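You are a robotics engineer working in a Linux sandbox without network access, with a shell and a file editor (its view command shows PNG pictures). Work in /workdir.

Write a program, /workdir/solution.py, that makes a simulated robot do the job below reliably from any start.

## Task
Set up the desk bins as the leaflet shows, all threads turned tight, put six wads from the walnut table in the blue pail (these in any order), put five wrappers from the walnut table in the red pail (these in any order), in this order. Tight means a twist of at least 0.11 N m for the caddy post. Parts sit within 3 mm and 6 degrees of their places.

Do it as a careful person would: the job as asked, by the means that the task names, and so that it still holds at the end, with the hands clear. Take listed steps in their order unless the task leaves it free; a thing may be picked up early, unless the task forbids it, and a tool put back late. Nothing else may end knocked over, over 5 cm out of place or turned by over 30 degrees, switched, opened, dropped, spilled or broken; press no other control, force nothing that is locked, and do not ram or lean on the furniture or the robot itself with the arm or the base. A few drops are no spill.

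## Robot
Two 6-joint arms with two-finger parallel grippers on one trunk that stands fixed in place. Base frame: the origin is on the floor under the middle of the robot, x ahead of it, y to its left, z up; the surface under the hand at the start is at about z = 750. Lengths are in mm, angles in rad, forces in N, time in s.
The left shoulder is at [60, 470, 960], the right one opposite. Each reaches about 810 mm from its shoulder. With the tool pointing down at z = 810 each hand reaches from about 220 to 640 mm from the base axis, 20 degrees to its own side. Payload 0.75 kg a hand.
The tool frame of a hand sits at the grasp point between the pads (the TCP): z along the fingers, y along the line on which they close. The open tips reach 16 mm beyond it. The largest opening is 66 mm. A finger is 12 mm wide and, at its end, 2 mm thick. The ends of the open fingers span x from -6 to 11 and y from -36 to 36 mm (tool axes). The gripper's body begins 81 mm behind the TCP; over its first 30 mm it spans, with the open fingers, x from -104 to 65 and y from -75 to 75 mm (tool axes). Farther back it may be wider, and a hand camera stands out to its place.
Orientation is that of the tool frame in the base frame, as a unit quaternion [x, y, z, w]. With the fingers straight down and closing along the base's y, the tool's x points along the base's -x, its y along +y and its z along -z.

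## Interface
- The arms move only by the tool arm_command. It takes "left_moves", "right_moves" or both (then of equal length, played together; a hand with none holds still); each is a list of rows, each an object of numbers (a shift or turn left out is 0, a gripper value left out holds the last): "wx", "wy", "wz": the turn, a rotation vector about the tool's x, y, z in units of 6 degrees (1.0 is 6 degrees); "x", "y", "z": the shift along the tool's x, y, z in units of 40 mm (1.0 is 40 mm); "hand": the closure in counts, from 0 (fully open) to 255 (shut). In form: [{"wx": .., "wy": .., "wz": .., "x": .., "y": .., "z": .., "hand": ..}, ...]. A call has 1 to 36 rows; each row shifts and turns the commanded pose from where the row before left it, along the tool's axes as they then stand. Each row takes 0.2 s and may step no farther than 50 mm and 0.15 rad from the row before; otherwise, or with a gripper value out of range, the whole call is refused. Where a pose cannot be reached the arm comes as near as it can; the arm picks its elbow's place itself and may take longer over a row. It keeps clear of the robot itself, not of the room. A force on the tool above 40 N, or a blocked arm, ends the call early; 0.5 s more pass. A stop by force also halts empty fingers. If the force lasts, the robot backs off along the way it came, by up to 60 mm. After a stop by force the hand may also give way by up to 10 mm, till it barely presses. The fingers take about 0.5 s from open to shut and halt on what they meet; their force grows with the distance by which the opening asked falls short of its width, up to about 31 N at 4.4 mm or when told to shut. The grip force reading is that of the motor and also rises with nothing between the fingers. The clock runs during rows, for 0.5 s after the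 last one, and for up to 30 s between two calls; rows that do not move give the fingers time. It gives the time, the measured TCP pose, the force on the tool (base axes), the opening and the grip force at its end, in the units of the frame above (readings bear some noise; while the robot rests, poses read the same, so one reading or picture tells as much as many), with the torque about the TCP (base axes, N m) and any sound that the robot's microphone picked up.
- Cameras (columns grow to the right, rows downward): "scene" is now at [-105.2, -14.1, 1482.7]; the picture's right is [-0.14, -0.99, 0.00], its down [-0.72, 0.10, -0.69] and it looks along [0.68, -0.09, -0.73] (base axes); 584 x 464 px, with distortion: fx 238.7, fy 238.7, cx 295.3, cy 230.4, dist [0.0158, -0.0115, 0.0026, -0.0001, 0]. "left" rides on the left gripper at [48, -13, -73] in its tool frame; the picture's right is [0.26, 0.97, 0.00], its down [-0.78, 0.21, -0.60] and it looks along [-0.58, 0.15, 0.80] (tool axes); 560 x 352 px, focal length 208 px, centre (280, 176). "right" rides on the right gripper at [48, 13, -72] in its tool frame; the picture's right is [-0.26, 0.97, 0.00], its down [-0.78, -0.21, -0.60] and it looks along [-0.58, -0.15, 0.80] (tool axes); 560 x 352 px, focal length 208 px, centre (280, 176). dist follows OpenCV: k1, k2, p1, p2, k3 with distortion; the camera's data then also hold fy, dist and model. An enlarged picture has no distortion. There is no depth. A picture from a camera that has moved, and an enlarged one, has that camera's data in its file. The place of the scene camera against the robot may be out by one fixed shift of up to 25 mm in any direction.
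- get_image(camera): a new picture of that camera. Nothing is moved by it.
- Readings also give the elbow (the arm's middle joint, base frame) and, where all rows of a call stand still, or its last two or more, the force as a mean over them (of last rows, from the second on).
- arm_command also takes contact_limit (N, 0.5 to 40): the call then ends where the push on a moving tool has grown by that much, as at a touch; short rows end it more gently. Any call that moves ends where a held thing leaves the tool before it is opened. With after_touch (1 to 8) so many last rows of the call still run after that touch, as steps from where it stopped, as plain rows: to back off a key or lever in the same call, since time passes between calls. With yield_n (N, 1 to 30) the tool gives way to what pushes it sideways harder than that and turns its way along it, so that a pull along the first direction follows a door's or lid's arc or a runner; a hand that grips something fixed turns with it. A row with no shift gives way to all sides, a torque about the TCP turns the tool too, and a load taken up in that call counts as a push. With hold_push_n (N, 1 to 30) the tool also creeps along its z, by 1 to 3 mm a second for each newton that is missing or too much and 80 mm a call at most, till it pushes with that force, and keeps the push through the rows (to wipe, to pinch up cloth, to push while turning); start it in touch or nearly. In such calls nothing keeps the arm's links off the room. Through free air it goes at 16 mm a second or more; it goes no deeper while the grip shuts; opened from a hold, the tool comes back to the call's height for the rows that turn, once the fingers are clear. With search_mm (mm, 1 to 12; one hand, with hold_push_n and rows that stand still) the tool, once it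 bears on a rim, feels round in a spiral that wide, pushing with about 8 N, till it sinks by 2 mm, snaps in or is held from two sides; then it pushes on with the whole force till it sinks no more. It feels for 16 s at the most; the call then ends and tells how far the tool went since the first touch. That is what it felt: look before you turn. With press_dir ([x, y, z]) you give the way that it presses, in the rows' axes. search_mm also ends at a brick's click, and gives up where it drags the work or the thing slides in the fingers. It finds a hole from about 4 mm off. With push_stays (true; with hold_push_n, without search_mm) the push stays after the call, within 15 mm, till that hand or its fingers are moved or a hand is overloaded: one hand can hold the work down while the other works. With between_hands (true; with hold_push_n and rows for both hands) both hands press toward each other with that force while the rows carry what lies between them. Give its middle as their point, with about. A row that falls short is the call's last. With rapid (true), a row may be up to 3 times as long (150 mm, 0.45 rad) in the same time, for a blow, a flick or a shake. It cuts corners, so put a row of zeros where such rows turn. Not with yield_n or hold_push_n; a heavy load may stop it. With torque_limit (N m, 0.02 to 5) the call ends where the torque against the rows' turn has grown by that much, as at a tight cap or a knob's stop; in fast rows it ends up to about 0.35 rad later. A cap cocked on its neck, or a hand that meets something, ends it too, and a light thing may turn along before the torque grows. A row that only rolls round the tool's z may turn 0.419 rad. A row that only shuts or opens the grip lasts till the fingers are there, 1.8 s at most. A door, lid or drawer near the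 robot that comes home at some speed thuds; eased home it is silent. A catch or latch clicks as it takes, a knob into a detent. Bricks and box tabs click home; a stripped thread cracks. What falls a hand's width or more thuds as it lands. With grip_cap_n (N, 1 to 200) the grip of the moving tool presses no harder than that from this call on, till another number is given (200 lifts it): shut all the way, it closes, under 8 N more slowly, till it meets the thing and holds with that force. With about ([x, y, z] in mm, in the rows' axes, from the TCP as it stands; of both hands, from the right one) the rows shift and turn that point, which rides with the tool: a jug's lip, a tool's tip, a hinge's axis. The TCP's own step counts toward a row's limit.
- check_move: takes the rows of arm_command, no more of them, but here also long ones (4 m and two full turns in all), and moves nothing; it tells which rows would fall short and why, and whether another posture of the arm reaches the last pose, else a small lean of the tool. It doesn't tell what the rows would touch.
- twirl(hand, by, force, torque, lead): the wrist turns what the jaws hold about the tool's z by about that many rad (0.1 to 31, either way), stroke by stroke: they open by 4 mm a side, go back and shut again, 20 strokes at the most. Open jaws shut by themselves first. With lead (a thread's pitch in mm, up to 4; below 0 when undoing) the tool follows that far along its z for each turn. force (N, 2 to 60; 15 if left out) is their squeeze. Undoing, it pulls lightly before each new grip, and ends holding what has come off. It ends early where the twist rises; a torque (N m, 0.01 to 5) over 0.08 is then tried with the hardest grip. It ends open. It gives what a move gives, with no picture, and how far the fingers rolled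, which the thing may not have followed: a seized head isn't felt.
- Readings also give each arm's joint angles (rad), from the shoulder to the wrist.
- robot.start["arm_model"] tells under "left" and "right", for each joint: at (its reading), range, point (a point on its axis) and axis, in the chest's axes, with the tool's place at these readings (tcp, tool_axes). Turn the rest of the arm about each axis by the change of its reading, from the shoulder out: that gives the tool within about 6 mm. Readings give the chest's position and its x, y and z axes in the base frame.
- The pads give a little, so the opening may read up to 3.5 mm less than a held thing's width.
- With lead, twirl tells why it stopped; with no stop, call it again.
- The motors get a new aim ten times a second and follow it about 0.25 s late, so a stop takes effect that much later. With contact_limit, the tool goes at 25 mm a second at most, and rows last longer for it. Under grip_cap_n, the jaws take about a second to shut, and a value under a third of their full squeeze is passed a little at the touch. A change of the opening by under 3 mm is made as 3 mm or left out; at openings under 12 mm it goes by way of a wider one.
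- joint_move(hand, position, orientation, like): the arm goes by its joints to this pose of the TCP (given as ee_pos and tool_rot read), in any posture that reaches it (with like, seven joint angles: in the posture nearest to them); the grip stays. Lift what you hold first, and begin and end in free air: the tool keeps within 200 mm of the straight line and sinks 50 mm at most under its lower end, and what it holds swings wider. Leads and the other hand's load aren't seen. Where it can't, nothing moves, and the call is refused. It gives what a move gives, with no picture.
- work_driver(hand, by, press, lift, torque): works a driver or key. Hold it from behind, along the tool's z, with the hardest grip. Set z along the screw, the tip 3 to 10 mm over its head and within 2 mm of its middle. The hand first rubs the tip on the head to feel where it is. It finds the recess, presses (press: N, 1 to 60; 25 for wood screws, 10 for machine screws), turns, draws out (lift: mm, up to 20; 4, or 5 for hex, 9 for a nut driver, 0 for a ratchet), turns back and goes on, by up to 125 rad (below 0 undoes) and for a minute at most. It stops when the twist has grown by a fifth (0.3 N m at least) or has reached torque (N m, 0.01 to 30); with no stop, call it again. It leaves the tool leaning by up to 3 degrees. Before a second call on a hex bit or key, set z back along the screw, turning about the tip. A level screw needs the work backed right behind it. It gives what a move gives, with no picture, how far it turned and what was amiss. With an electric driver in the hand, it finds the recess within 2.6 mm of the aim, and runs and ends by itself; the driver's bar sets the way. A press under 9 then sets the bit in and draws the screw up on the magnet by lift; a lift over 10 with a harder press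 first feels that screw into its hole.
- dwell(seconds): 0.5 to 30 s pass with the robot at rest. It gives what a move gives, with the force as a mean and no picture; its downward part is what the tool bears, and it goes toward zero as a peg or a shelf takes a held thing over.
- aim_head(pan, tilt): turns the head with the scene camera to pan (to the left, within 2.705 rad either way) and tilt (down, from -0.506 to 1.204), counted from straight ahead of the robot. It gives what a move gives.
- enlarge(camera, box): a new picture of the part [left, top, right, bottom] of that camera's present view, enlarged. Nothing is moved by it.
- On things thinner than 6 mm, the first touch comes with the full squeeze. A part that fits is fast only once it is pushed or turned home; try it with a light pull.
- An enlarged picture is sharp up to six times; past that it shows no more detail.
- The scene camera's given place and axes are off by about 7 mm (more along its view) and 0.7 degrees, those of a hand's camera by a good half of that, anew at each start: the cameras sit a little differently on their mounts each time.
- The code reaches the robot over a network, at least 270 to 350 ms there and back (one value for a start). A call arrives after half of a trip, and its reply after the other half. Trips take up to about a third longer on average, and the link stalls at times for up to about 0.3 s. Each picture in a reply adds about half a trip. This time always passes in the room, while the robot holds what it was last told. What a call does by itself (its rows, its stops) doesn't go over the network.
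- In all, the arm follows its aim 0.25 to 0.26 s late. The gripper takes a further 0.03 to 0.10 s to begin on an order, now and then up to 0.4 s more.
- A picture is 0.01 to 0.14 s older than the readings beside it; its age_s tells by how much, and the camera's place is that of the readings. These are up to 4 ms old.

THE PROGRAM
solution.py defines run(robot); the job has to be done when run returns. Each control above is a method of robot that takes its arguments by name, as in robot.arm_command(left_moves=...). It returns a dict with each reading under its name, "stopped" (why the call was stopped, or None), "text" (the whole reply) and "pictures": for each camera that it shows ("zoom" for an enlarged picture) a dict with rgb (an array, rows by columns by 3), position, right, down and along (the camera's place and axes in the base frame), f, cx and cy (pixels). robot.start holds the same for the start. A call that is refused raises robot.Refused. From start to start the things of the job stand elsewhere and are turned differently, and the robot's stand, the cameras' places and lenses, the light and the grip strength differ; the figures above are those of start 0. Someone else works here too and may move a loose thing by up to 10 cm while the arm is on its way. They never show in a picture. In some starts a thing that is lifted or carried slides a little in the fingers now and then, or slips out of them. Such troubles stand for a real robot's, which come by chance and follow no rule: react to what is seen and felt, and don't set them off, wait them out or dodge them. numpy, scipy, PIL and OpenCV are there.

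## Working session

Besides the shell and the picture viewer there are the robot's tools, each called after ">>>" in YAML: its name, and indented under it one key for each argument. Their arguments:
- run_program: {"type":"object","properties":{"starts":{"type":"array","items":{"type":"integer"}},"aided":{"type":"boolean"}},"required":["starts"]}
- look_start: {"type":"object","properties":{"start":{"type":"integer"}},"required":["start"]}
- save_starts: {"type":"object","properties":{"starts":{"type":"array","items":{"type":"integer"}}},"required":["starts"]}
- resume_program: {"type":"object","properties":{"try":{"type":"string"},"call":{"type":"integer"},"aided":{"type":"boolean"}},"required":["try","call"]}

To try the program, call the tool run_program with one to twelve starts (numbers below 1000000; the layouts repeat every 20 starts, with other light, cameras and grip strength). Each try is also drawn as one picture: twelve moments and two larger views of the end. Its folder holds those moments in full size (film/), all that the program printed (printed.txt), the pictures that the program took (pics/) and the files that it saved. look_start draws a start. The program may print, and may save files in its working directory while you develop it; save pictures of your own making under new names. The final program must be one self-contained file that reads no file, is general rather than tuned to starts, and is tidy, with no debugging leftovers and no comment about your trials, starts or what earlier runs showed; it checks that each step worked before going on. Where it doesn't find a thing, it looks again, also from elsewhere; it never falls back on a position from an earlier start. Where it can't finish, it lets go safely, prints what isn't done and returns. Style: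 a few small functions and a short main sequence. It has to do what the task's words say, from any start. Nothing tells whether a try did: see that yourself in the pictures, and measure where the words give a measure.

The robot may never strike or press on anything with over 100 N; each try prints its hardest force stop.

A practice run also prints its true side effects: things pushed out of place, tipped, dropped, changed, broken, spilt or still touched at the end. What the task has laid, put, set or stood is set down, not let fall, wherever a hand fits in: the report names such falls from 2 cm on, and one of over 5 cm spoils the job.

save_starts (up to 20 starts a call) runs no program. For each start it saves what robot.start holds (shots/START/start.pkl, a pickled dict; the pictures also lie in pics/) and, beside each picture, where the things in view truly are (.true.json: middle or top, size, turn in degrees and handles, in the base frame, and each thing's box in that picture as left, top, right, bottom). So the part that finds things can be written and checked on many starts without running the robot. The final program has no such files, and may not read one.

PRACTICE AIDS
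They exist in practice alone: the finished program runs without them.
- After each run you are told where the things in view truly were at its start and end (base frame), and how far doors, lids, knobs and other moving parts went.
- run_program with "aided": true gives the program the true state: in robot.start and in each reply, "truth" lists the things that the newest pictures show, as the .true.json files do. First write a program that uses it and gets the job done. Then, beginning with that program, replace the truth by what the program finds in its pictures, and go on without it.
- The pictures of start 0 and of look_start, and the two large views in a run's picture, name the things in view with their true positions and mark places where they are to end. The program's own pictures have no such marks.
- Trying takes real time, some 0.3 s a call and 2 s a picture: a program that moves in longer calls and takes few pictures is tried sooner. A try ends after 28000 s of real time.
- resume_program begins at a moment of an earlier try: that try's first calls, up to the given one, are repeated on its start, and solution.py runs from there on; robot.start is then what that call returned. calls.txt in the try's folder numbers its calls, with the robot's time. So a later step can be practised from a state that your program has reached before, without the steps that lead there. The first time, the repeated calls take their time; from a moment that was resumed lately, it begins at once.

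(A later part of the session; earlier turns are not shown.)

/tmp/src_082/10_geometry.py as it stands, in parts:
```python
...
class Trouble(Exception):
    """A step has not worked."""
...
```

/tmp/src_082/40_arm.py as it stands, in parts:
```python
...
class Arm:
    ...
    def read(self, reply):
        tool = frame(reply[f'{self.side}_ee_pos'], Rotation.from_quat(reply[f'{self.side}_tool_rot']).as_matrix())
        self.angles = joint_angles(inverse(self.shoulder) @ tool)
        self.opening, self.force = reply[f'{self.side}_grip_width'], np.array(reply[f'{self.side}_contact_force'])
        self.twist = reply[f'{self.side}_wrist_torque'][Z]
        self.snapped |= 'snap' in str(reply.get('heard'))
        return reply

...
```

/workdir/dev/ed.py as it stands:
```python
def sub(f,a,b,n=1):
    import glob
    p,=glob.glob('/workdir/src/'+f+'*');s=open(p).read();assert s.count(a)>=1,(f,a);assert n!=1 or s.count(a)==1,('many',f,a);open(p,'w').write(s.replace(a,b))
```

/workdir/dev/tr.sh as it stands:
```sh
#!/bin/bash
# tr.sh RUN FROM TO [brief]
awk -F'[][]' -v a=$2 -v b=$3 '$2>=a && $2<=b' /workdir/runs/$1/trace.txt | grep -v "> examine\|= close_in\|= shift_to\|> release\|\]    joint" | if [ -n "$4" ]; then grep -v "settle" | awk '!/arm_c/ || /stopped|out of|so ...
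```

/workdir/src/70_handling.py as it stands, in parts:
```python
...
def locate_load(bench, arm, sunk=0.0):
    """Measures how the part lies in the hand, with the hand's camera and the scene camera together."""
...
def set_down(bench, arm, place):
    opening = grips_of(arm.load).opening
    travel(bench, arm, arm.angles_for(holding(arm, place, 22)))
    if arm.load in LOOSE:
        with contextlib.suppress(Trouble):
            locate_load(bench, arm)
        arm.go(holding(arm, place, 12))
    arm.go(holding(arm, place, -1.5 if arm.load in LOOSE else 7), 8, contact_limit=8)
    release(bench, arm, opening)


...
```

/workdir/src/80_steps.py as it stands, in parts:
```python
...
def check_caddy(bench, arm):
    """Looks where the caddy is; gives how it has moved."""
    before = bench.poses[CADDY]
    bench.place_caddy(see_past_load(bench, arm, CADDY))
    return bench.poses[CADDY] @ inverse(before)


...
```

```bash
cd /workdir; W=190 dev/tr.sh 084_start137 640 856 | grep -v "fit caddy\|settle\|trim\|weigh" | awk '!/fit yellow/ || !seen[$1]++ {print} ' | cut -c1-175 | grep -v "arm_c.* n=11 " | head -170
```

```text
[640] STEP lay the yellow ring on
[640] > pick_for yellow ring . left a(12, 4, 4)
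[640] > hook_in left <[356.2 81. 866. ] y-60.5 t0.0> 12 (0,-6)
[640] > put_in left <[356.2 81. 874.8] y-60.3 t8.0> 12
[641] arm_c l n=19 p=[396.4 126. 911.8] F=[1. 0.2 1.8] w=6.6 T=-0.02 t=1039.6
[643] fit yellow ring <[354.7 82.1 900.5] y-59.9 t8.6> d [ 3. -4. -5. -0.2 -0. -0. ] share 0.16 TRUE [360, 84, 938] y100 t36
[647] fit blue pail <[361.9 75.9 758. ] y-91.9 t0.0> d [ 0.3 0.3 0. -0. 0. 0. ] share 0.88 TRUE [363, 72, 818] y-89 t0
[648] arm_c l n=5 p=[405.7 106.2 898.3] F=[ 3.6 -3.5 -1.2] w=6.6 T=0.0 t=1045.3
[652] arm_c l n=6 p=[416.5 112.3 896. ] F=[-1. 3.1 14.9] w=6.2 T=0.03 t=1056.6
[653] arm_c l n=4 p=[418.2 113.9 895. ] F=[ 0.8 3.2 15.1] w=6.2 T=-0.01 t=1058.3
[655] fit yellow ring <[372.7 79. 887.7] y-61.3 t8.1> d [ 2.6 0.4 -2.1 -0.6 -0. 0. ] share 0.91 TRUE [371, 75, 897] y93 t8
[655] is_down yellow ring False 14.7<10.5 [10.7 3.1 12.9 -1.2 -1.2 0.5] w 6.2
[656] arm_c l n=8 p=[408.9 112.2 897.1] F=[ 0.5 -0.3 -2.7] w=6.6 T=-0.08 t=1062.0
[657] arm_c l n=5 p=[408.9 124.7 907.4] F=[ 2.7 -4.5 -1.3] w=6.6 T=-0.07 t=1063.9
[659] fit yellow ring <[362.2 89.6 901. ] y-61.4 t8.2> d [-0.4 1.1 0.6 -0.2 0.1 0. ] share 0.95 TRUE [361, 85, 910] y93 t8
[663] fit blue pail <[361.3 74.5 758. ] y-91.9 t0.0> d [ 0.1 -0.7 0. -0. 0. -0. ] share 0.92 TRUE [360, 70, 818] y-91 t0
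[664] arm_c l n=3 p=[405.2 108.4 899.4] F=[-1.5 3.4 0.8] w=6.6 T=0.02 t=1068.9
[665] arm_c l n=5 p=[411.1 109.9 897.2] F=[-0.4 2.4 12.1] w=6.2 T=0.03 t=1070.8
[666] arm_c l n=4 p=[411.6 110.6 896.6] F=[ 0.5 3.7 15.7] w=6.2 T=0.02 t=1072.4
[668] fit yellow ring <[365.3 75.5 889.1] y-61.5 t7.8> d [ 0.3 0.8 -0.6 -0.2 0.1 0. ] share 0.95 TRUE [364, 71, 898] y93 t7
[668] is_down yellow ring False 15.3<10.5 [ 3.9 1. 14.3 -0.5 -0.7 0.2] w 6.2
[669] arm_c l n=7 p=[404.6 108.8 898. ] F=[ 1.2 -0.5 -2.8] w=6.6 T=-0.06 t=1075.8
[670] arm_c l n=4 p=[405.6 119.5 906.7] F=[ 3.5 -3.8 -1.3] w=6.6 T=-0.06 t=1077.5
[672] fit yellow ring <[359.1 84.3 900.1] y-61.4 t8.2> d [ 0.2 1.2 -0. -0.1 0.1 0. ] share 0.95 TRUE [358, 80, 909] y93 t8
[676] fit blue pail <[361. 75.1 758. ] y-91.9 t0.0> d [-0.3 -0.1 0. -0. 0. -0. ] share 0.91 TRUE [360, 70, 818] y-93 t0
[677] arm_c l n=2 p=[403.5 107.9 898.4] F=[-2.6 3.4 0.3] w=6.6 T=0.05 t=1082.1
[678] arm_c l n=5 p=[409.2 108.8 896.6] F=[ 0.8 0.7 13.1] w=6.2 T=0.06 t=1084.0
[679] arm_c l n=4 p=[409.7 109.6 896.1] F=[ 2. 0.3 16.6] w=6.2 T=0.03 t=1085.6
[681] fit yellow ring <[362.9 74.6 888.4] y-61.7 t7.4> d [-0.3 0.8 -0.6 0.1 -0.1 -0. ] share 0.93 TRUE [362, 70, 897] y93 t7
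[681] is_down yellow ring False 14.7<10.5 [ 3.2 -0.4 13.6 -0.2 -1. 0. ] w 6.2
[682] arm_c l n=7 p=[404.1 109.1 898.2] F=[ 0.8 -0.7 -2.8] w=6.6 T=-0.06 t=1089.1
[683] arm_c l n=4 p=[403.7 120.3 907.6] F=[ 2.1 -4.3 -2.4] w=6.6 T=-0.05 t=1090.7
[685] fit yellow ring <[356.5 85.4 901.4] y-61.8 t8.2> d [ 0. 1.2 0.6 -0. 0.2 0. ] share 0.96 TRUE [356, 81, 910] y93 t8
[689] fit blue pail <[360.8 75.6 758. ] y-91.9 t0.0> d [-0.5 0.4 0. -0. 0. -0. ] share 0.90 TRUE [360, 71, 818] y-95 t0
[690] arm_c l n=2 p=[406.6 110. 898.5] F=[-2.8 3.1 0.1] w=6.6 T=0.05 t=1095.5
[694] arm_c l n=6 p=[413.5 109.3 896.5] F=[ 0.8 1.1 11.8] w=6.2 T=0.03 t=1106.9
[695] arm_c l n=4 p=[413.6 111.8 896. ] F=[ 0.6 1.6 14.3] w=6.2 T=-0.04 t=1108.5
[697] fit yellow ring <[366.8 76.5 888.5] y-61.5 t7.4> d [ 0.1 0.4 -0.5 -0.1 0. 0. ] share 0.93 TRUE [366, 72, 897] y93 t7
[697] is_down yellow ring False 15.0<10.5 [ 4.6 0.9 13.7 -0.3 -1.1 0.2] w 6.2
[698] arm_c l n=7 p=[406.4 109.2 897.7] F=[-0.3 -1. -3.4] w=6.6 T=-0.05 t=1112.0
[699] arm_c l n=5 p=[406.3 121.1 906.5] F=[ 2.4 -4.7 -0.6] w=6.6 T=-0.05 t=1113.9
[699] ! put_in the yellow ring does not go into its place
[699] ! hook_in the yellow ring does not go into its place
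[699] ## trouble mount yellow ring . : the yellow ring does not go into its place
[699] checkpoint trouble 699
[699] > pick_for yellow ring . left a(12, 4, 4)
[699] > hook_in left <[361.3 75.2 866. ] y-61.9 t0.0> 12 (0,-6)
[699] > put_in left <[361.3 75.2 874.8] y-61.7 t8.0> 12
[701] fit yellow ring <[359.6 86.4 900.4] y-61.7 t8.3> d [ 0.6 1.4 0.2 -0.2 -0. 0. ] share 0.91 TRUE [358, 82, 910] y93 t8
[705] fit blue pail <[360.9 75.3 758. ] y-91.9 t0.0> d [-0.4 0.3 0. -0. 0. -0. ] share 0.89 TRUE [360, 71, 818] y-96 t0
[706] arm_c l n=2 p=[407.2 111.5 898.9] F=[-2.5 3.9 -0.4] w=6.6 T=0.0 t=1118.9
[707] arm_c l n=5 p=[410.8 110.9 894.9] F=[-0.5 2.4 10. ] w=6.2 T=0.05 t=1120.8
[708] arm_c l n=3 p=[413.5 112.1 894.8] F=[ 1.5 1.7 13.4] w=6.2 T=-0.01 t=1122.2
[710] fit yellow ring <[366.5 77.4 887. ] y-61.9 t7.6> d [-0.7 1.1 -0.5 -0. 0.1 0. ] share 0.93 TRUE [365, 73, 896] y93 t7
[710] is_down yellow ring False 13.2<10.5 [ 6.1 2.5 12.2 -0.4 -0.8 -0.1] w 6.2
[711] arm_c l n=7 p=[407.4 109.8 897.7] F=[ 1. -0.3 -3.3] w=6.2 T=-0.07 t=1125.6
[712] arm_c l n=5 p=[406.9 123. 907.3] F=[ 3.7 -3.6 -2.2] w=6.6 T=-0.07 t=1127.5
[714] fit yellow ring <[360.1 88.2 900.7] y-61.8 t8.1> d [ 0.6 1.3 0.2 -0.2 0.1 0. ] share 0.94 TRUE [359, 84, 910] y93 t8
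[718] fit blue pail <[361. 75.1 758. ] y-91.9 t0.0> d [-0.3 0.2 0. -0. 0. -0. ] share 0.88 TRUE [360, 70, 818] y-97 t0
[719] arm_c l n=2 p=[403.9 108.6 899. ] F=[-3.1 4.4 0.4] w=6.2 T=-0.03 t=1132.3
[721] arm_c l n=5 p=[410.5 110. 896.6] F=[-0.2 2. 12.2] w=6.2 T=0.05 t=1137.3
[722] arm_c l n=4 p=[411.1 111.5 896.4] F=[ 1.6 0.9 14.3] w=6.2 T=0.03 t=1139.0
[724] fit yellow ring <[364.2 76.7 888.6] y-61.9 t7.2> d [-0.2 1. -0.5 0.1 -0. -0. ] share 0.92 TRUE [363, 72, 897] y93 t7
[724] is_down yellow ring False 15.0<10.5 [ 2.9 2. 13.8 -0. -1.1 -0.1] w 6.2
[725] arm_c l n=7 p=[405.9 109. 897.8] F=[ 0.7 -0.5 -3.4] w=6.2 T=-0.07 t=1142.4
[726] arm_c l n=4 p=[404.8 122.3 907.4] F=[ 3. -4.6 -1.5] w=6.2 T=0.01 t=1144.1
[728] fit yellow ring <[357.9 87.5 900.7] y-61.8 t8.3> d [ 0.7 1.2 -0.5 -0.1 0.1 0. ] share 0.94 TRUE [357, 83, 909] y93 t8
[732] fit blue pail <[360.9 75. 758. ] y-91.9 t0.0> d [-0.4 0.1 0. 0. 0. -0. ] share 0.89 TRUE [360, 70, 818] y-98 t0
[733] arm_c l n=2 p=[402.4 108.6 898.5] F=[-2.8 4.2 1.6] w=6.2 T=-0.02 t=1148.8
[734] arm_c l n=5 p=[408.2 108.7 896.4] F=[ 0.1 1. 11. ] w=6.2 T=0.04 t=1150.7
[735] arm_c l n=4 p=[408.2 109.3 896. ] F=[-1.7 3.5 14.6] w=6.2 T=-0.02 t=1152.3
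[737] fit yellow ring <[361.5 74.4 888.1] y-61.8 t7.5> d [ 0. 0.8 -1.1 -0. -0.2 -0. ] share 0.91 TRUE [360, 70, 897] y93 t7
[737] is_down yellow ring False 14.3<10.5 [ 2.2 -1.1 13.3 -0.2 -0.9 -0.1] w 6.2
[738] arm_c l n=6 p=[403.3 108.5 898.5] F=[ 0.7 -0.6 -2.6] w=6.2 T=-0.08 t=1155.6
[739] arm_c l n=5 p=[402.9 121.5 907.6] F=[ 3.5 -4.3 -1.6] w=6.2 T=0.0 t=1157.4
[741] fit yellow ring <[355.6 86.5 901.5] y-61.8 t8.2> d [-0.2 1.4 0.8 -0. 0.1 0. ] share 0.96 TRUE [355, 82, 910] y93 t8
[745] fit blue pail <[361.1 74.6 758. ] y-91.9 t0.0> d [-0.3 -0.2 0. -0. 0. -0. ] share 0.88 TRUE [360, 70, 818] y-98 t0
[746] arm_c l n=2 p=[404.7 107.6 897.9] F=[-1.9 4.3 -0.8] w=6.2 T=0.03 t=1162.2
[750] arm_c l n=5 p=[411.7 108.7 896.7] F=[-0.4 1.8 10. ] w=6.2 T=0.1 t=1173.3
[751] arm_c l n=4 p=[411.8 109.3 896.3] F=[ 0.8 1.2 14.9] w=6.2 T=0.04 t=1175.1
[753] fit yellow ring <[365.1 74.3 888.8] y-61.7 t7.6> d [ 0.1 0.7 -0.9 0. 0. 0. ] share 0.93 TRUE [364, 70, 898] y93 t7
[753] is_down yellow ring False 15.2<10.5 [ 3.2 0.7 14. -0.4 -1. 0.1] w 6.2
[754] arm_c l n=7 p=[406.7 108.4 897.7] F=[ 0.4 -0.4 -3. ] w=6.2 T=-0.04 t=1178.5
[755] arm_c l n=4 p=[405.3 119.6 906.4] F=[ 2.6 -3.1 -1.9] w=6.2 T=-0.05 t=1180.2
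[755] ! put_in the yellow ring does not go into its place
[755] ! hook_in the yellow ring does not go into its place
[755] ## trouble mount yellow ring . : the yellow ring does not go into its place
[755] checkpoint trouble 755
[755] > pick_for yellow ring . left a(12, 4, 4)
[755] > hook_in left <[361.4 74.8 866. ] y-61.9 t0.0> 12 (0,-6)
[755] > put_in left <[361.4 74.8 874.8] y-61.8 t8.0> 12
[757] fit yellow ring <[358.5 84.4 900. ] y-61.7 t8.2> d [ 0.3 1. 0.1 -0.2 0. 0. ] share 0.95 TRUE [357, 80, 909] y93 t8
[761] fit blue pail <[360.8 75.4 758. ] y-91.9 t0.0> d [-0.6 0.5 0. -0. 0. -0. ] share 0.90 TRUE [360, 71, 818] y-100 t0
[762] arm_c l n=2 p=[406.5 110.9 898.1] F=[-2.3 3.5 -0.2] w=6.2 T=0.04 t=1184.9
[763] arm_c l n=5 p=[410.4 111.7 894.9] F=[-1.4 2.3 10. ] w=6.2 T=0.08 t=1186.8
[764] arm_c l n=3 p=[412.1 111.8 894.6] F=[-0.5 2.8 12.7] w=6.2 T=-0.06 t=1188.2
[766] fit yellow ring <[365.3 77.1 887.3] y-61.7 t7.9> d [-0.1 1.2 -0.6 0. 0.2 -0. ] share 0.92 TRUE [364, 73, 896] y93 t7
[766] is_down yellow ring False 13.4<10.5 [ 5.6 2.2 12.5 -0.4 -0.6 0.1] w 6.2
[767] arm_c l n=6 p=[406.5 110.9 898.6] F=[ 0.7 -0.3 -3.4] w=6.2 T=-0.06 t=1191.4
[768] arm_c l n=4 p=[408.2 123.3 907.9] F=[ 3.6 -4.6 -1. ] w=6.2 T=-0.11 t=1193.0
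[770] fit yellow ring <[361.1 88.4 901.8] y-61.7 t8.3> d [ 0.2 1.3 0.4 -0.1 -0. 0. ] share 0.96 TRUE [360, 84, 911] y93 t8
[774] fit blue pail <[360.9 75.3 758. ] y-91.9 t0.0> d [-0.4 0.7 0. -0. 0. -0. ] share 0.92 TRUE [360, 71, 818] y-101 t0
[775] arm_c l n=2 p=[406.6 106.9 898.8] F=[-2.2 3.5 -0.7] w=6.2 T=-0.03 t=1197.9
[777] arm_c l n=5 p=[410.2 107.5 897.4] F=[ 0.7 3.4 10.1] w=6.2 T=0.02 t=1202.8
[778] arm_c l n=4 p=[411.7 108.2 896.7] F=[ 0.9 1.7 13. ] w=6.2 T=-0.01 t=1204.6
[780] fit yellow ring <[364.9 73.5 889. ] y-61.9 t7.6> d [-0. 1. -0.8 -0. -0. 0. ] share 0.91 TRUE [363, 69, 898] y92 t7
[780] is_down yellow ring False 15.6<10.5 [ 3.5 0.5 14.2 -0.5 -1.1 -0.1] w 6.2
[781] arm_c l n=7 p=[406.1 107.3 899.9] F=[ 1. -0.5 -2.6] w=6.2 T=-0.07 t=1208.0
[782] arm_c l n=4 p=[404.8 119.3 908.8] F=[ 2.7 -4.3 -1.6] w=6.2 T=-0.03 t=1209.7
[784] fit yellow ring <[357.6 84.5 902.4] y-61.9 t8.1> d [ 0.2 1.2 0.3 -0.1 -0. 0. ] share 0.95 TRUE [357, 80, 911] y92 t8
[788] fit blue pail <[360.9 75.4 758. ] y-91.9 t0.0> d [-0.4 0.8 0. 0. 0. -0. ] share 0.93 TRUE [360, 71, 818] y-103 t0
[789] arm_c l n=2 p=[401.7 106.9 899.6] F=[-2.3 2.7 0.4] w=6.2 T=0.06 t=1214.5
[791] arm_c l n=6 p=[403.1 107.1 891.8] F=[0.5 0.7 5.7] w=6.2 T=0.04 t=1219.6
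[792] arm_c l n=2 p=[403.7 107.4 891.3] F=[-1.1 1.1 9.5] w=6.2 T=-0.01 t=1220.9
[794] fit yellow ring <[356.2 72.7 884.8] y-62.0 t8.1> d [-0.4 0.9 0. 0.6 1. -0. ] share 0.95 TRUE [355, 69, 893] y92 t7
[794] is_down yellow ring False 10.6<10.5 [-1.8 -1.2 10. 0.4 0.4 -0.2] w 6.2
[795] arm_c l n=6 p=[403.9 107.1 899.5] F=[ 2.9 -2.5 -1.7] w=6.2 T=-0.02 t=1224.2
[796] arm_c l n=4 p=[401.6 120.8 908. ] F=[ 2.5 -4.5 -2.4] w=6.2 T=-0.01 t=1225.8
[797] arm_c l n=1 p=[409. 125.3 908.9] F=[-2.5 4.4 -0.3] w=6.2 T=0.03 t=1226.8
[799] fit yellow ring <[362.7 89.9 901.7] y-61.4 t7.8> d [ 1.2 0.8 -0.6 0.3 0. -0. ] share 0.95 TRUE [362, 86, 911] y93 t7
[803] fit blue pail <[362.2 74.9 758. ] y-91.9 t0.0> d [ 0.8 0.4 0. -0. 0. -0. ] share 0.89 TRUE [361, 70, 818] y-103 t0
[804] arm_c l n=2 p=[407.9 108.9 899.2] F=[-3. 3.2 -0.3] w=6.2 T=0.06 t=1231.8
[805] arm_c l n=5 p=[412.9 109.8 896.6] F=[ 0.4 2.3 10.7] w=6.2 T=0.04 t=1233.7
[806] arm_c l n=4 p=[413.9 111.2 896.3] F=[ 1.6 1.1 14.9] w=6.2 T=-0.01 t=1235.3
[808] fit yellow ring <[366.9 76.2 888.4] y-61.9 t7.0> d [-0.4 0.8 -0.5 0.2 -0.1 -0. ] share 0.93 TRUE [366, 72, 897] y93 t7
[808] is_down yellow ring False 15.1<10.5 [ 4.5 2. 13.6 -0. -1.4 -0.1] w 6.2
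[809] arm_c l n=7 p=[408.2 109.2 898.1] F=[-0.1 0. -3.5] w=6.2 T=-0.06 t=1238.7
[810] arm_c l n=4 p=[407.8 120.7 908. ] F=[ 2.9 -4. -1.6] w=6.2 T=-0.05 t=1240.4
[810] ! put_in the yellow ring does not go into its place
[810] ! hook_in the yellow ring does not go into its place
[810] ## trouble mount yellow ring . : the yellow ring does not go into its place
[810] checkpoint trouble 810
[810] > pick_for yellow ring . left a(12, 4, 4)
[810] > hook_in left <[361.4 74.5 866. ] y-61.9 t0.0> 12 (0,-6)
[810] > put_in left <[361.4 74.5 874.8] y-61.8 t8.0> 12
[812] fit yellow ring <[360.6 85.8 901.7] y-61.7 t7.8> d [-0.1 1.3 0.2 -0. 0.1 0. ] share 0.97 TRUE [360, 82, 910] y93 t7
[816] fit blue pail <[362.1 74.3 758. ] y-92.0 t0.0> d [ 0.7 -0.2 0. -0. 0. -0. ] share 0.91 TRUE [361, 69, 818] y-103 t0
[817] arm_c l n=2 p=[409.6 110.5 899.4] F=[-2.6 4.2 0. ] w=6.2 T=0.09 t=1245.2
[821] arm_c l n=5 p=[414. 111.9 891.3] F=[0.6 0.6 8.7] w=6.2 T=0.01 t=1256.4
[822] arm_c l n=2 p=[413.7 112.3 891. ] F=[-1.9 3.6 8.9] w=6.2 T=-0.08 t=1257.6
[824] fit yellow ring <[367. 77. 884.2] y-61.7 t7.7> d [ 0.3 0.4 -0.8 -0.1 -0. -0. ] share 0.94 TRUE [366, 73, 893] y93 t7
[824] is_down yellow ring True 9.8<10.5 [ 3.3 2.3 9.4 0.2 -0.3 0.2] w 6.2
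[824] = put_in left <[361.4 74.5 874.8] y-61.8 t8.0> 12 -> <[363.8 74.7 874.8] y-61.8 t8.0> 0.5s
[825] arm_c l n=7 p=[412.8 110.9 891.3] F=[-0.1 2.4 8.1] w=6.2 T=-0.1 t=1261.0
[826] arm_c l n=7 p=[412.3 111.3 891.2] F=[-0.1 3.4 6.9] w=6.2 T=-0.04 t=1263.5
[826] = hook_in left <[361.4 74.5 866. ] y-61.9 t0.0> 12 (0,-6) -> <[363.8 74.7 866. ] y-62.0 t0.0> 0.5s
[827] arm_c l n=1 p=[412.3 111.1 891.2] F=[-0.4 0.5 3.1] w=6.2 T=-0.07 t=1264.6
[828] arm_c l n=1 p=[421.4 119.3 897.7] F=[0.1 4.1 7.9] w=33.5 T=-0.14 t=1265.9
[829] arm_c l n=5 p=[397.1 116.8 931. ] F=[ 0.9 0.2 -2.6] w=34.3 T=-0.07 t=1267.8
[830] arm_c l n=14 p=[ 279.4 522.1 1073.8] F=[1.5 0.7 1.1] w=34.3 T=0.04 t=1271.5
[836] fit yellow ring <[364.5 77. 866. ] y-92.0 t0.0> d [ 2.8 2.8 -0. 0. 0. 0. ] share 0.16 TRUE [368, 76, 880] y96 t16
[836] ## trouble mount yellow ring . : the yellow ring has not stayed in its seat
[836] checkpoint trouble 836
[836] > recover
[841] fit yellow ring <[477.2 85.6 750. ] y0.0 t0.0> d [ 0.1 -0.6 -0. -0. 0. -0. ] share 0.24 TRUE [368, 76, 880] y96 t16
[841] > pick_for yellow ring . left a(12, 4, 4)
[841] > close_in left yellow ring . <[49.9 28.8 20.9] y120.0 t30.0>
[842] arm_c l n=1 p=[ 279. 520.9 1075.5] F=[-0.2 0.4 -1.2] w=65.9 T=-0.02 t=1282.5
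[843] arm_c l n=14 p=[508.2 135.8 827.8] F=[-3.1 2.9 0.6] w=65.9 T=-0.04 t=1286.1
[844] fit yellow ring <[477.2 85.6 750. ] y0.0 t0.0> d [0. 0. 0. 0. 0. 0.] share 0.00 TRUE [368, 76, 880] y96 t16
[844] ! examine the yellow ring is no longer where it was
[844] ! close_in the yellow ring is no longer where it was
[844] ! pick_for the yellow ring is no longer where it was
[844] ## trouble mount yellow ring . : the yellow ring is no longer where it was
[844] checkpoint trouble 844
[844] > recover
[845] arm_c l n=14 p=[ 281.1 518.7 1080.4] F=[3.1 0.8 0.6] w=65.9 T=-0.01 t=1290.8
[851] fit yellow ring <[461.6 107.8 750. ] y-0.0 t0.0> d [ 0.2 -0.2 -0. -0. 0. -0. ] share 0.28 TRUE [368, 76, 880] y96 t16
[851] > pick_for yellow ring . left a(12, 4, 4)
[851] > close_in left yellow ring . <[40.7 40.7 20.1] y135.0 t10.0>
```

```bash
cd /workdir; cat src/50_bench*; W=190 dev/tr.sh 083_start137 390 473 | grep "is_down\|snap\|!"
```

```text
# ---------------------------------------------------------------- what is where on the table

LOOSE = (BLUE_PAIL, RED_PAIL, YELLOW_RING, GREEN_RING, KNOB, RED_SIGN, BLUE_SIGN, POST)


class Bench:
    """The robot, and the poses of all things as they were last seen."""

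    def __init__(self, robot):
        self.robot = robot
        self.left, self.right = self.arms = Arm(robot, 'left'), Arm(robot, 'right')
        self.poses, self.mounted = {}, set()
        self.wide = self.map = None
        self.decoys = []  # places where the table only looks like litter to the scene camera
        self.failures, self.chance = 0, np.random.default_rng(0)
        self.leaflet = np.array([[TABLE_X[1], -100], [TABLE_X[1], 100], [TABLE_X[1] + 50, 0]])

    def vary(self, spread, count):
        """Random numbers that grow with the failures of the present step, so that no try repeats the last."""
        return self.chance.normal(0, spread * min(self.failures, 3), count)

    def aim_head(self):
        self.robot.aim_head(pan=0, tilt=0.85)
        picture = self.robot.get_image(camera='scene')['pictures']['scene']
        self.wide = View(picture, camera_pose(picture))

    def scene_view(self, picture):
        view = View(picture, self.wide.pose)
        for arm in self.arms:
            arm.hide(view, whole_arm=True)
        return view

    def look(self, points, margin=4):
        """An enlarged view of these points from the scene camera."""
        return self.scene_view(zoom(self.robot, 'scene', self.wide, self.wide.project(points), margin))

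    def overview(self):
        pixels = self.wide.project(block(TABLE_X, TABLE_Y, (TABLE, TABLE + 20)))
        (left, top), (right, bottom) = np.clip([pixels.min(0), pixels.max(0)], 0, self.wide.rgb.shape[1::-1])
        cuts = np.linspace(left, right, 4)
        tiles = [zoom(self.robot, 'scene', self.wide, np.array([[a, top - 6], [b, bottom]]), 3) for a, b in zip(cuts, cuts[1:])]
        return self.scene_view(stitch(tiles))

    def place_caddy(self, pose):
        self.poses[CADDY] = on_table(*pose[:2, 3], yaw_of(pose))
        self.poses.update({part: self.poses[CADDY] @ SEATS[part] for part in self.mounted})

    def shape(self, part):
        """The part as it shows now."""
        if part is CADDY:
            return assembly(self.mounted)
        if RING_OF.get(part) in self.mounted:
            part_to_ring = inverse(SEATS[part]) @ SEATS[RING_OF[part]]
            pieces = part.pieces + [piece.moved(part_to_ring) for piece in RING_OF[part].pieces]
            return replace(part, pieces=pieces, sunk=hidden_foot(part))
        return replace(part, sunk=hidden_foot(part)) if part in self.mounted else part

    def find_caddy(self, view, spread=ON_TABLE):
        """The caddy's pose: near where it was, or else where its blue and its red side show."""
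        shape = self.shape(CADDY)
        sides = (blobs(view, view.mask(part.colour), TABLE + (75 if part in self.mounted else PLATE), 900) for part in (BLUE_PAIL, RED_PAIL))
        guesses = [on_table(*(blue + red)[:2] / 2, np.arctan2(*(red - blue)[1::-1])) @ slide(y=-WELL_Y)
                   for blue, red in itertools.product(*sides) if abs(np.linalg.norm((red - blue)[:2]) - 2 * WELL_X) < 25]
        best, best_share = None, 0.4
        for guess in (self.poses.get(CADDY), search(view, shape, guesses, 20)[1]):
            if guess is not None and best_share < 0.6:
                pose, share = fit([(self.look(apply(guess, shape.corners)), shape)], guess, spread, (10, 7, 4, 2) * 2 + (1.2, 1.2))
                if share > best_share:
                    best, best_share = pose, share
        if best is None:
            raise Trouble('the caddy is not to be seen')
        return best

    def find(self, part, view):
        """The pose of a loose part wherever the view shows it; or None."""
        lift = RACK_FLOOR if part.sunk else 0
        seeds = blobs(view, view.mask(part.colour), TABLE + lift + (part.height + part.sunk) / 2, 250)
        if part is POST and BLUE_SIGN in self.poses:
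            seeds = np.vstack([seeds, apply(self.poses[BLUE_SIGN], [0, 35, 0])])
        seeds = [seed for seed in seeds if TABLE_X[0] < seed[0] < TABLE_X[1] and TABLE_Y[0] < seed[1] < TABLE_Y[1]]
        found = [search(view, part, [on_table(*seed[:2], yaw, lift) for yaw in part.yaws], part.radius + 20) for seed in seeds]
        least = 0.45 - 0.07 * min(self.failures, 4)  # a hand's camera will check a doubtful match
        right, left = self.map.sides if self.map else TABLE_Y
        for _, guess in sorted((hit for hit in found if hit[0] > 0.25), key=lambda hit: (not right < hit[1][1, 3] < left, -hit[0])):
            pose, share = fit([(view, part)], guess, ON_TABLE)
            if least - 0.15 < share < 0.55:
                pose, share = fit([(self.look(apply(pose, part.corners), 8), part)], pose, ON_TABLE)
            if share > least:
                return pose
        return None

    def survey(self):
        """Looks at the whole table and finds the loose parts and the litter anew, but for what an arm hides."""
        view = self.overview()
        caddy = self.find_caddy(view)
        self.poses = {part: pose for part, pose in self.poses.items() if part not in (self.left.load, self.right.load)
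                      and (part in (CADDY, RACK) or (view.silhouette(part, pose) & view.hidden).any())}
        self.place_caddy(caddy)
        self.note_parts(view)
        for part, offset in ((BLUE_SIGN, 0), (RED_SIGN, 35)):
            if part in self.poses and part not in self.mounted:
                self.poses[RACK] = self.poses[part] @ slide(0, offset, -RACK_FLOOR)
        if BLUE_SIGN not in self.poses and RED_SIGN in self.poses and RED_SIGN not in self.mounted:
            self.poses[BLUE_SIGN] = self.poses[RACK] @ slide(z=RACK_FLOOR)  # hidden behind the red one
        self.map = TableMap(view, TABLE_X, TABLE_Y, self.poses, whole_table=True)
        self.leaflet = cv2.convexHull(np.vstack([self.leaflet, self.map.leaflet()]).astype(np.float32))[:, 0]
        self.note_litter(self.map, self.decoys)

    def note_parts(self, view):
        """Seeks the loose parts that are missing; each known part's colours are first taken out of the view."""
        for part in (*self.kit(), *(part for part in LOOSE if part not in (*self.poses, *self.mounted, self.left.load, self.right.load))):
            pose = self.poses[part] if part in self.poses else self.find(part, view)
            if pose is not None and part is not RACK:
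                self.poses[part] = pose
                area = cv2.dilate(view.silhouette(part, pose, above=part.sunk), disc(5))
                for colour in {piece.colour for piece in part.pieces}:
                    view.mask(colour)[area > 0] = 0

    def note_litter(self, table_map, passed_over=()):
        known = [*passed_over, *(self.poses[piece] for piece in self.litter('wad', 'wrapper'))]
        for name, pose in table_map.litter(self.leaflet):
            if TABLE_X[0] < pose[0, 3] < TABLE_X[1] - 60 and all(distance(pose, other) > 38 for other in known):
                self.poses[scrap(name)] = pose

    def kit(self):
        return {part: pose for part, pose in self.poses.items() if part in (CADDY, RACK, *LOOSE)}

    def room(self, changes=()):
        """The room as it is, or with some things elsewhere or, for None, gone."""
        changes = dict(changes)
        if CADDY in changes:
            changes.update({part: None if changes[CADDY] is None else changes[CADDY] @ SEATS[part] for part in self.mounted})
        return Room({part: pose for part, pose in {**self.poses, **changes}.items() if pose is not None}, self.leaflet)

    def arm_for(self, part):
        return self.left if part in (KNOB, BLUE_PAIL, YELLOW_RING) or part.name == 'wad' else self.right

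    def litter(self, *names):
        return [part for part in self.poses if part.name in names]


[415] is_down yellow ring True 8.0<10.5 [-0.6 0.2 5. -2.7 -0.4 1.7] w 9.0
[427] STEP snap the yellow ring home
[431] > snap_home left <[356.1 80.5 863. ] y119.8 t0.0>
[435] arm_c l n=3 p=[358. 81.1 859.9] F=[ 2.3 -2.4 26.6] w=63.6 T=0.01 t=748.8 heard: snap
[436] = snap_home left <[356.1 80.5 863. ] y119.8 t0.0> -> True 0.0s
[438] checkpoint snap the yellow ring home 438
[460] is_down green ring True 6.4<10.5 [-0.5 -0.3 6. 0. 0.4 -0.3] w 9.8
```

```bash
cd /workdir; cat > /tmp/e.py <<'EOF'
exec(open('dev/ed.py').read())
sub('80','''    locate_load(bench, arm)
    place = check_caddy(bench, arm) @ place
''','''    locate_load(bench, arm)
    if arm.load in RINGS and abs(arm.load_pose[Y, Z]) > 0.25:
        raise Trouble(f'the {arm.load.name} has tipped in the fingers')
    place = check_caddy(bench, arm) @ place
''')
EOF
python3 /tmp/e.py; cat src/10_* src/60_*
```

```text
"""Assembles the desk bins after their leaflet, then sorts the litter into them.

Lengths are in mm and angles in rad. Poses are 4x4 matrices in the base frame, with the table at
z = TABLE. The scene camera and both arms are first calibrated on the caddy, whose shape is known.
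"""
import contextlib
import itertools
from dataclasses import dataclass, replace

import cv2
import numpy as np
from scipy.optimize import least_squares
from scipy.spatial.transform import Rotation

TABLE, TABLE_X, TABLE_Y = 750.0, (205, 880), (-760, 760)
DEG = np.pi / 180
X, Y, Z = 0, 1, 2
inverse = np.linalg.inv


class Trouble(Exception):
    """A step has not worked."""


# ---------------------------------------------------------------- geometry

def unit(vectors):
    return vectors / (np.linalg.norm(vectors, axis=-1, keepdims=True) + 1e-12)


def wrap(angle):
    return (angle + np.pi) % (2 * np.pi) - np.pi


def slide(x=0.0, y=0.0, z=0.0):
    """A shift; arrays give a stack of poses."""
    shift = np.stack(np.broadcast_arrays(x, y, z), -1)
    pose = np.tile(np.eye(4), shift.shape[:-1] + (1, 1))
    pose[..., :3, 3] = shift
    return pose


def spin(axis, angle):
    """A turn about X, Y or Z; an array gives a stack of poses."""
    i, j = (axis + 1) % 3, (axis + 2) % 3
    pose = np.tile(np.eye(4), np.shape(angle) + (1, 1))
    pose[..., i, i] = pose[..., j, j] = np.cos(angle)
    pose[..., j, i] = np.sin(angle)
    pose[..., i, j] = -np.sin(angle)
    return pose


def frame(origin, axes):
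    pose = slide(*origin)
    pose[:3, :3] = Rotation.from_matrix(axes).as_matrix()
    return pose


def nudged(pose, change):
    """The pose shifted by change[:3] and turned about its origin by the rotation vector change[3:]."""
    return frame(pose[:3, 3] + change[:3], Rotation.from_rotvec(change[3:]).as_matrix() @ pose[:3, :3])


def change_between(start, end):
    turn = Rotation.from_matrix(end[..., :3, :3] @ np.swapaxes(start[..., :3, :3], -1, -2))
    return np.concatenate([end[..., :3, 3] - start[..., :3, 3], turn.as_rotvec()], -1)


def apply(pose, points):
    return np.asarray(points, float) @ np.swapaxes(pose[..., :3, :3], -1, -2) + (
        pose[:3, 3] if pose.ndim == 2 else pose[..., None, :3, 3])


def on_table(x, y, yaw=0.0, lift=0.0):
    return slide(x, y, TABLE + lift) @ spin(Z, yaw)


def yaw_of(pose):
    return np.arctan2(pose[1, 0], pose[0, 0])


def tilt_of(pose):
    return np.arccos(np.clip(pose[2, 2], -1, 1))


def distance(a, b):
    return np.linalg.norm(a[..., :2, 3] - b[..., :2, 3], axis=-1)


def circle(radius, z, x=0.0, y=0.0, count=72):
    angle = np.linspace(0, 2 * np.pi, count, endpoint=False)
    return np.stack([x + radius * np.cos(angle), y + radius * np.sin(angle), np.full(count, z)], 1)


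def lathe(*profile, x=0.0, y=0.0):
    return np.vstack([circle(radius, z, x, y) for radius, z in profile])


def block(*axes):
    """All points that take one value from each axis."""
    return np.array(list(itertools.product(*axes)), float)


# ---------------------------------------------------------------- keeping clear

PLATFORM_X, PLATFORM_TOP = 210.0, 835.0


def box_points(*spans):
    points = block(*(np.linspace(a, b, 2 + int((b - a) / 25)) for a, b in spans))
    return points[((points == points.min(0)) | (points == points.max(0))).any(1)]


HAND_POINTS = np.vstack([box_points(*box) for box in HAND_BOXES])


class Room:
    """The table, the robot's platform, the leaflet and the things on the table."""

    def __init__(self, poses, leaflet):
        tubes = [(*apply(pose, [x, y, 0])[:2], middle, half, pose[2, 3] + bottom, pose[2, 3] + top)
                 for part, pose in poses.items() for x, y, middle, half, bottom, top in part.tubes]
        for a, b in zip(leaflet, np.roll(leaflet, 1, 0)):
            tubes += [(x + 12, y, 0, 15, TABLE, TABLE + 330) for x, y in np.linspace(a, b, 2 + int(np.linalg.norm(b - a) / 18))[1:]]
        self.tubes = np.array(tubes, np.float32)

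    def gaps(self, points, enough=40, table=TABLE):
        """The distance of each point from the nearest thing, as far as it is below enough."""
        x, y, z = np.moveaxis(points.astype(np.float32), -1, 0)
        platform = np.maximum(0.9 * (x - PLATFORM_X) + 0.4 * (z - TABLE), z - PLATFORM_TOP)
        gaps = np.minimum(np.minimum(z - table, platform), enough)
        least, most = points.min((0, 1), initial=1e4), points.max((0, 1), initial=-1e4)
        for middle_x, middle_y, middle, half, bottom, top in self.tubes:
            span = middle + half + enough
            if not (least[0] - span < middle_x < most[0] + span and least[1] - span < middle_y < most[1] + span):
                continue
            near = (abs(x - middle_x) < span) & (abs(y - middle_y) < span) & (z < top + enough)
            beside = abs(np.hypot(x[near] - middle_x, y[near] - middle_y) - middle) - half
            above = np.maximum(z[near] - top, bottom - z[near])
            gap = np.hypot(np.maximum(beside, 0), np.maximum(above, 0)) + np.minimum(np.maximum(beside, above), 0)
            gaps[near] = np.minimum(gaps[near], gap)
        return gaps

    def clearance(self, arm, angles, opening, load=None, enough=40):
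        """For each row of joint angles, how near the hand, the forearm and the load's points come to anything."""
        frames = arm.true_frames(np.reshape(angles, (-1, 6)))
        tip = np.vstack([finger_points(opening, 1), finger_points(opening, -1), np.empty((0, 3)) if load is None else load])
        forearm = apply(frames[2], block((0,), (0,), np.linspace(120, FOREARM, 5)))
        return np.min([self.gaps(apply(frames[-1], tip), enough, TABLE - 10).min(1),
                       self.gaps(apply(frames[-1], HAND_POINTS), enough + 4).min(1) - 4,
                       self.gaps(forearm, enough + 50).min(1) - 50], 0)


def load_points(arm):
    if arm.load is None:
        return None
    corners = arm.load.corners
    return apply(arm.load_pose, corners[::1 + len(corners) // 80])


def way_out(arm, pose, height, outreach):
    """Joint angles that lead from a pose straight up to this height, and then in to this distance from the shoulder."""
    top, outward = slide(z=max(height - pose[2, 3], 0)) @ pose, (pose - arm.shoulder)[:2, 3]
    inner = slide(*outward * min(outreach / np.linalg.norm(outward) - 1, 0)) @ top
    return np.vstack([arm.line(pose, top), arm.line(top, inner)])


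def route(room, arm, goal, margin):
    """The lowest way up, over and down to the goal's joint angles that keeps clear, else the clearest."""
    start, end = arm.pose, arm.true_frames(goal)[-1]
    if np.linalg.norm((start - end)[:3, 3]) < 25 and abs(goal - arm.angles).max() < 0.25:
        return [goal]
    at_ends = room.clearance(arm, [arm.angles, goal], arm.opening, load_points(arm), margin)
    options = []
    for height, outreach in itertools.product(min(start[2, 3], end[2, 3]) + np.arange(0, 360, 20), (np.inf, 560)):
        up, down = way_out(arm, start, height, outreach), way_out(arm, end, height, outreach)[::-1]
        over = np.linspace(up[-1], down[0], 2 + int(abs(down[0] - up[-1]).max() / 0.05))
        path = np.vstack([up, over, down])
        needed = np.repeat([0.7 * at_ends[0] - 1, margin - 1, 0.7 * at_ends[1] - 1], [len(up), len(over), len(down)])
        gaps = room.clearance(arm, path, arm.opening, load_points(arm), margin)
        if leeway(path).min() > -0.15 and abs(path[:, 5]).max() < HIGHEST[5] + 0.08:
            if (gaps >= needed).all():
                return path
            options.append(((gaps - np.minimum(needed, 8)).min(), path))
    spare, path = max(options, key=lambda option: option[0], default=(-99, None))
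    if spare < -4:
        raise Trouble(f'the {arm.side} arm has no clear way')
    return path


def travel(bench, arm, goal, *onward, margin=22):
    """Takes the hand, and what it holds, to these joint angles, and straight on through any further ones."""
    if onward or abs(goal - arm.angles).max() > 0.02:
        stopped = arm.follow([*route(bench.room(), arm, goal, margin), *onward], 30 if arm.load in LOOSE else 42)
        if stopped:
            raise Trouble(f'the {arm.side} arm was stopped: {stopped}')


def park(bench, but=None):
    """Takes the empty hands out of the scene camera's sight."""
    for arm in bench.arms:
        if arm is not but and not arm.load and abs(arm.home - arm.angles).max() > 0.05:
            travel(bench, arm, arm.home)
            arm.rest_at(arm.home)


# ---------------------------------------------------------------- looking about

LOOKOUTS = on_table(*np.transpose([(520, 0)] + [(x, side * y) for x, y in ((340, 290), (600, 280), (360, 540), (620, 540)) for side in (1, -1)]))


def look_round(bench):
    park(bench)
    bench.survey()


def views_onto(bench, arm, place, most_slant, ranges, margin):
    """Joint angles, drawn at random, that show this place to the hand's camera."""
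    bearing, slant, roll, away = bench.chance.uniform(
        (-np.pi, 0, -np.pi, ranges[0]), (np.pi, most_slant, np.pi, ranges[1]), (2500, 4)).T
    tools = (place @ spin(Z, bearing) @ spin(Y, slant) @ slide(z=away) @ DOWN @ spin(Z, roll)
             @ spin(Y, 20 * DEG) @ slide(*-arm.mount[:3, 3]))
    angles = arm.angles_for(tools)
    good = (leeway(angles) > 0.1) & (abs(angles[:, 3]) < 1.3) & (tools[:, 2, 2] < -0.5) & (tools[:, 1, 3] * arm.sign > -200)
    angles = angles[good][:300]
    return angles[bench.room().clearance(arm, angles, 66, enough=margin + 1) > margin]


def hover_over(bench, place, ranges):
    """Brings the nearer hand's camera over a place; gives that arm, or None if it does not get there."""
    arm = min(bench.arms, key=lambda arm: distance(arm.shoulder, place))
    angles = views_onto(bench, arm, place, 35 * DEG, ranges, 35)
    if not len(angles):
        return None
    park(bench, but=arm)
    travel(bench, arm, angles[distance(arm.true_frames(angles)[-1] @ arm.mount, place).argmin()])
    return arm


def look_down_on(bench, place):
    """Seeks litter and missing parts round a place with the nearer hand's camera."""
    arm = hover_over(bench, place, (300, 380))
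    if arm:
        view, span = arm.look(apply(place, circle(170, 0))), np.array([-190, 190])
        bench.note_parts(view)
        bench.note_litter(TableMap(view, place[0, 3] + span, place[1, 3] + span, bench.kit(), whole_table=True))


def look_for(bench, part):
    """Seeks a part from all the lookouts, once the scene camera has missed it twice."""
    for lookout in LOOKOUTS if bench.failures else ():
        look_down_on(bench, lookout)
        if part in bench.poses:
            return
    raise Trouble(f'the {part.name} is not to be seen')


# ---------------------------------------------------------------- calibrating the arms

def viewpoints(bench, arm, count, margin):
    """Joint angles that show the caddy to the hand's camera, as unlike each other and the earlier ones as may be."""
    angles = views_onto(bench, arm, bench.poses[CADDY], 58 * DEG, (190, 380), margin)
    chosen = [sighting[0] for sighting in arm.sightings] or [arm.home]
    for _ in range(min(count, len(angles))):
        unlike = np.linalg.norm((angles[:, None] - chosen) * [1.5, 1.5, 1.5, 1.2, 1.2, 0.5], axis=2).min(1)
        chosen.append(angles[unlike.argmax()])
    return sorted(chosen[max(len(arm.sightings), 1):], key=lambda angles: angles[5])


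def sight_caddy(bench, arm):
    """Finds the caddy in the hand's camera, and refits the arm's errors so that it lies where the scene camera saw it."""
    caddy, rough = bench.poses[CADDY], len(arm.sightings) < 3
    view = arm.look(apply(caddy, block((-150, 150), (-74, 74), (0, 30)) * (1.35 if rough else 1.05)))
    guess = search(view, CADDY, [caddy @ spin(Z, turn * DEG) for turn in (-6, 0, 6)], 70)[1] if rough else caddy
    pose, share = fit([(view, CADDY)], guess, FREE, (14, 8, 4, 2, 1.2, 1.2) if rough else (6, 4, 2, 1.2, 1.2))
    if share > 0.6 and distance(pose, caddy) < (25 if arm.sightings else 50):
        arm.sightings.append((arm.angles, inverse(view.pose) @ pose, caddy))
        arm.calibrate()


def calibrate(bench, arm, sightings, margin):
    """Shows the caddy to the hand's camera till the arm has so many sightings of it."""
    for _ in range(5):
        if len(arm.sightings) >= sightings:
            return
        caddy, before = bench.poses[CADDY], (list(arm.sightings), arm.error)
        for angles in viewpoints(bench, arm, sightings + 1 - len(arm.sightings), margin):
            travel(bench, arm, angles, margin=margin - 10)
            sight_caddy(bench, arm)
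        look_round(bench)
        if distance(bench.poses[CADDY], caddy) > 3:  # someone has moved it meanwhile
            arm.sightings, arm.error = before
    raise Trouble(f"the {arm.side} hand's camera does not find the caddy")


def get_ready(bench):
    for arm in bench.arms:
        start = arm.pose
        arm.follow(np.vstack([arm.line(start, slide(z=max(1040 - start[2, 3], 0)) @ start), arm.home]))
        arm.rest_at(arm.home)
    bench.aim_head()
    seen = bench.find_caddy(bench.overview(), FREE)
    bench.place_caddy(seen)
    bench.wide.pose = bench.poses[CADDY] @ inverse(seen) @ bench.wide.pose
    bench.survey()
    for arm in bench.arms:
        arm.find_fingers()


def calibrate_arms(bench, sightings, margin):
    """Calibrates both arms; what they then share of an offset is the scene camera's, and is taken out of all that is known."""
    for arm in bench.arms:
        calibrate(bench, arm, sightings, margin)
    offset = (bench.left.error[6:8] + bench.right.error[6:8]) / 2
    back = slide(*-offset)
    bench.wide.pose, bench.leaflet = back @ bench.wide.pose, bench.leaflet - offset
    bench.poses = {part: back @ pose for part, pose in bench.poses.items()}
    for arm in bench.arms:
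        arm.error[6:8] -= offset
        arm.sightings = [(angles, seen, back @ true) for angles, seen, true in arm.sightings]
```

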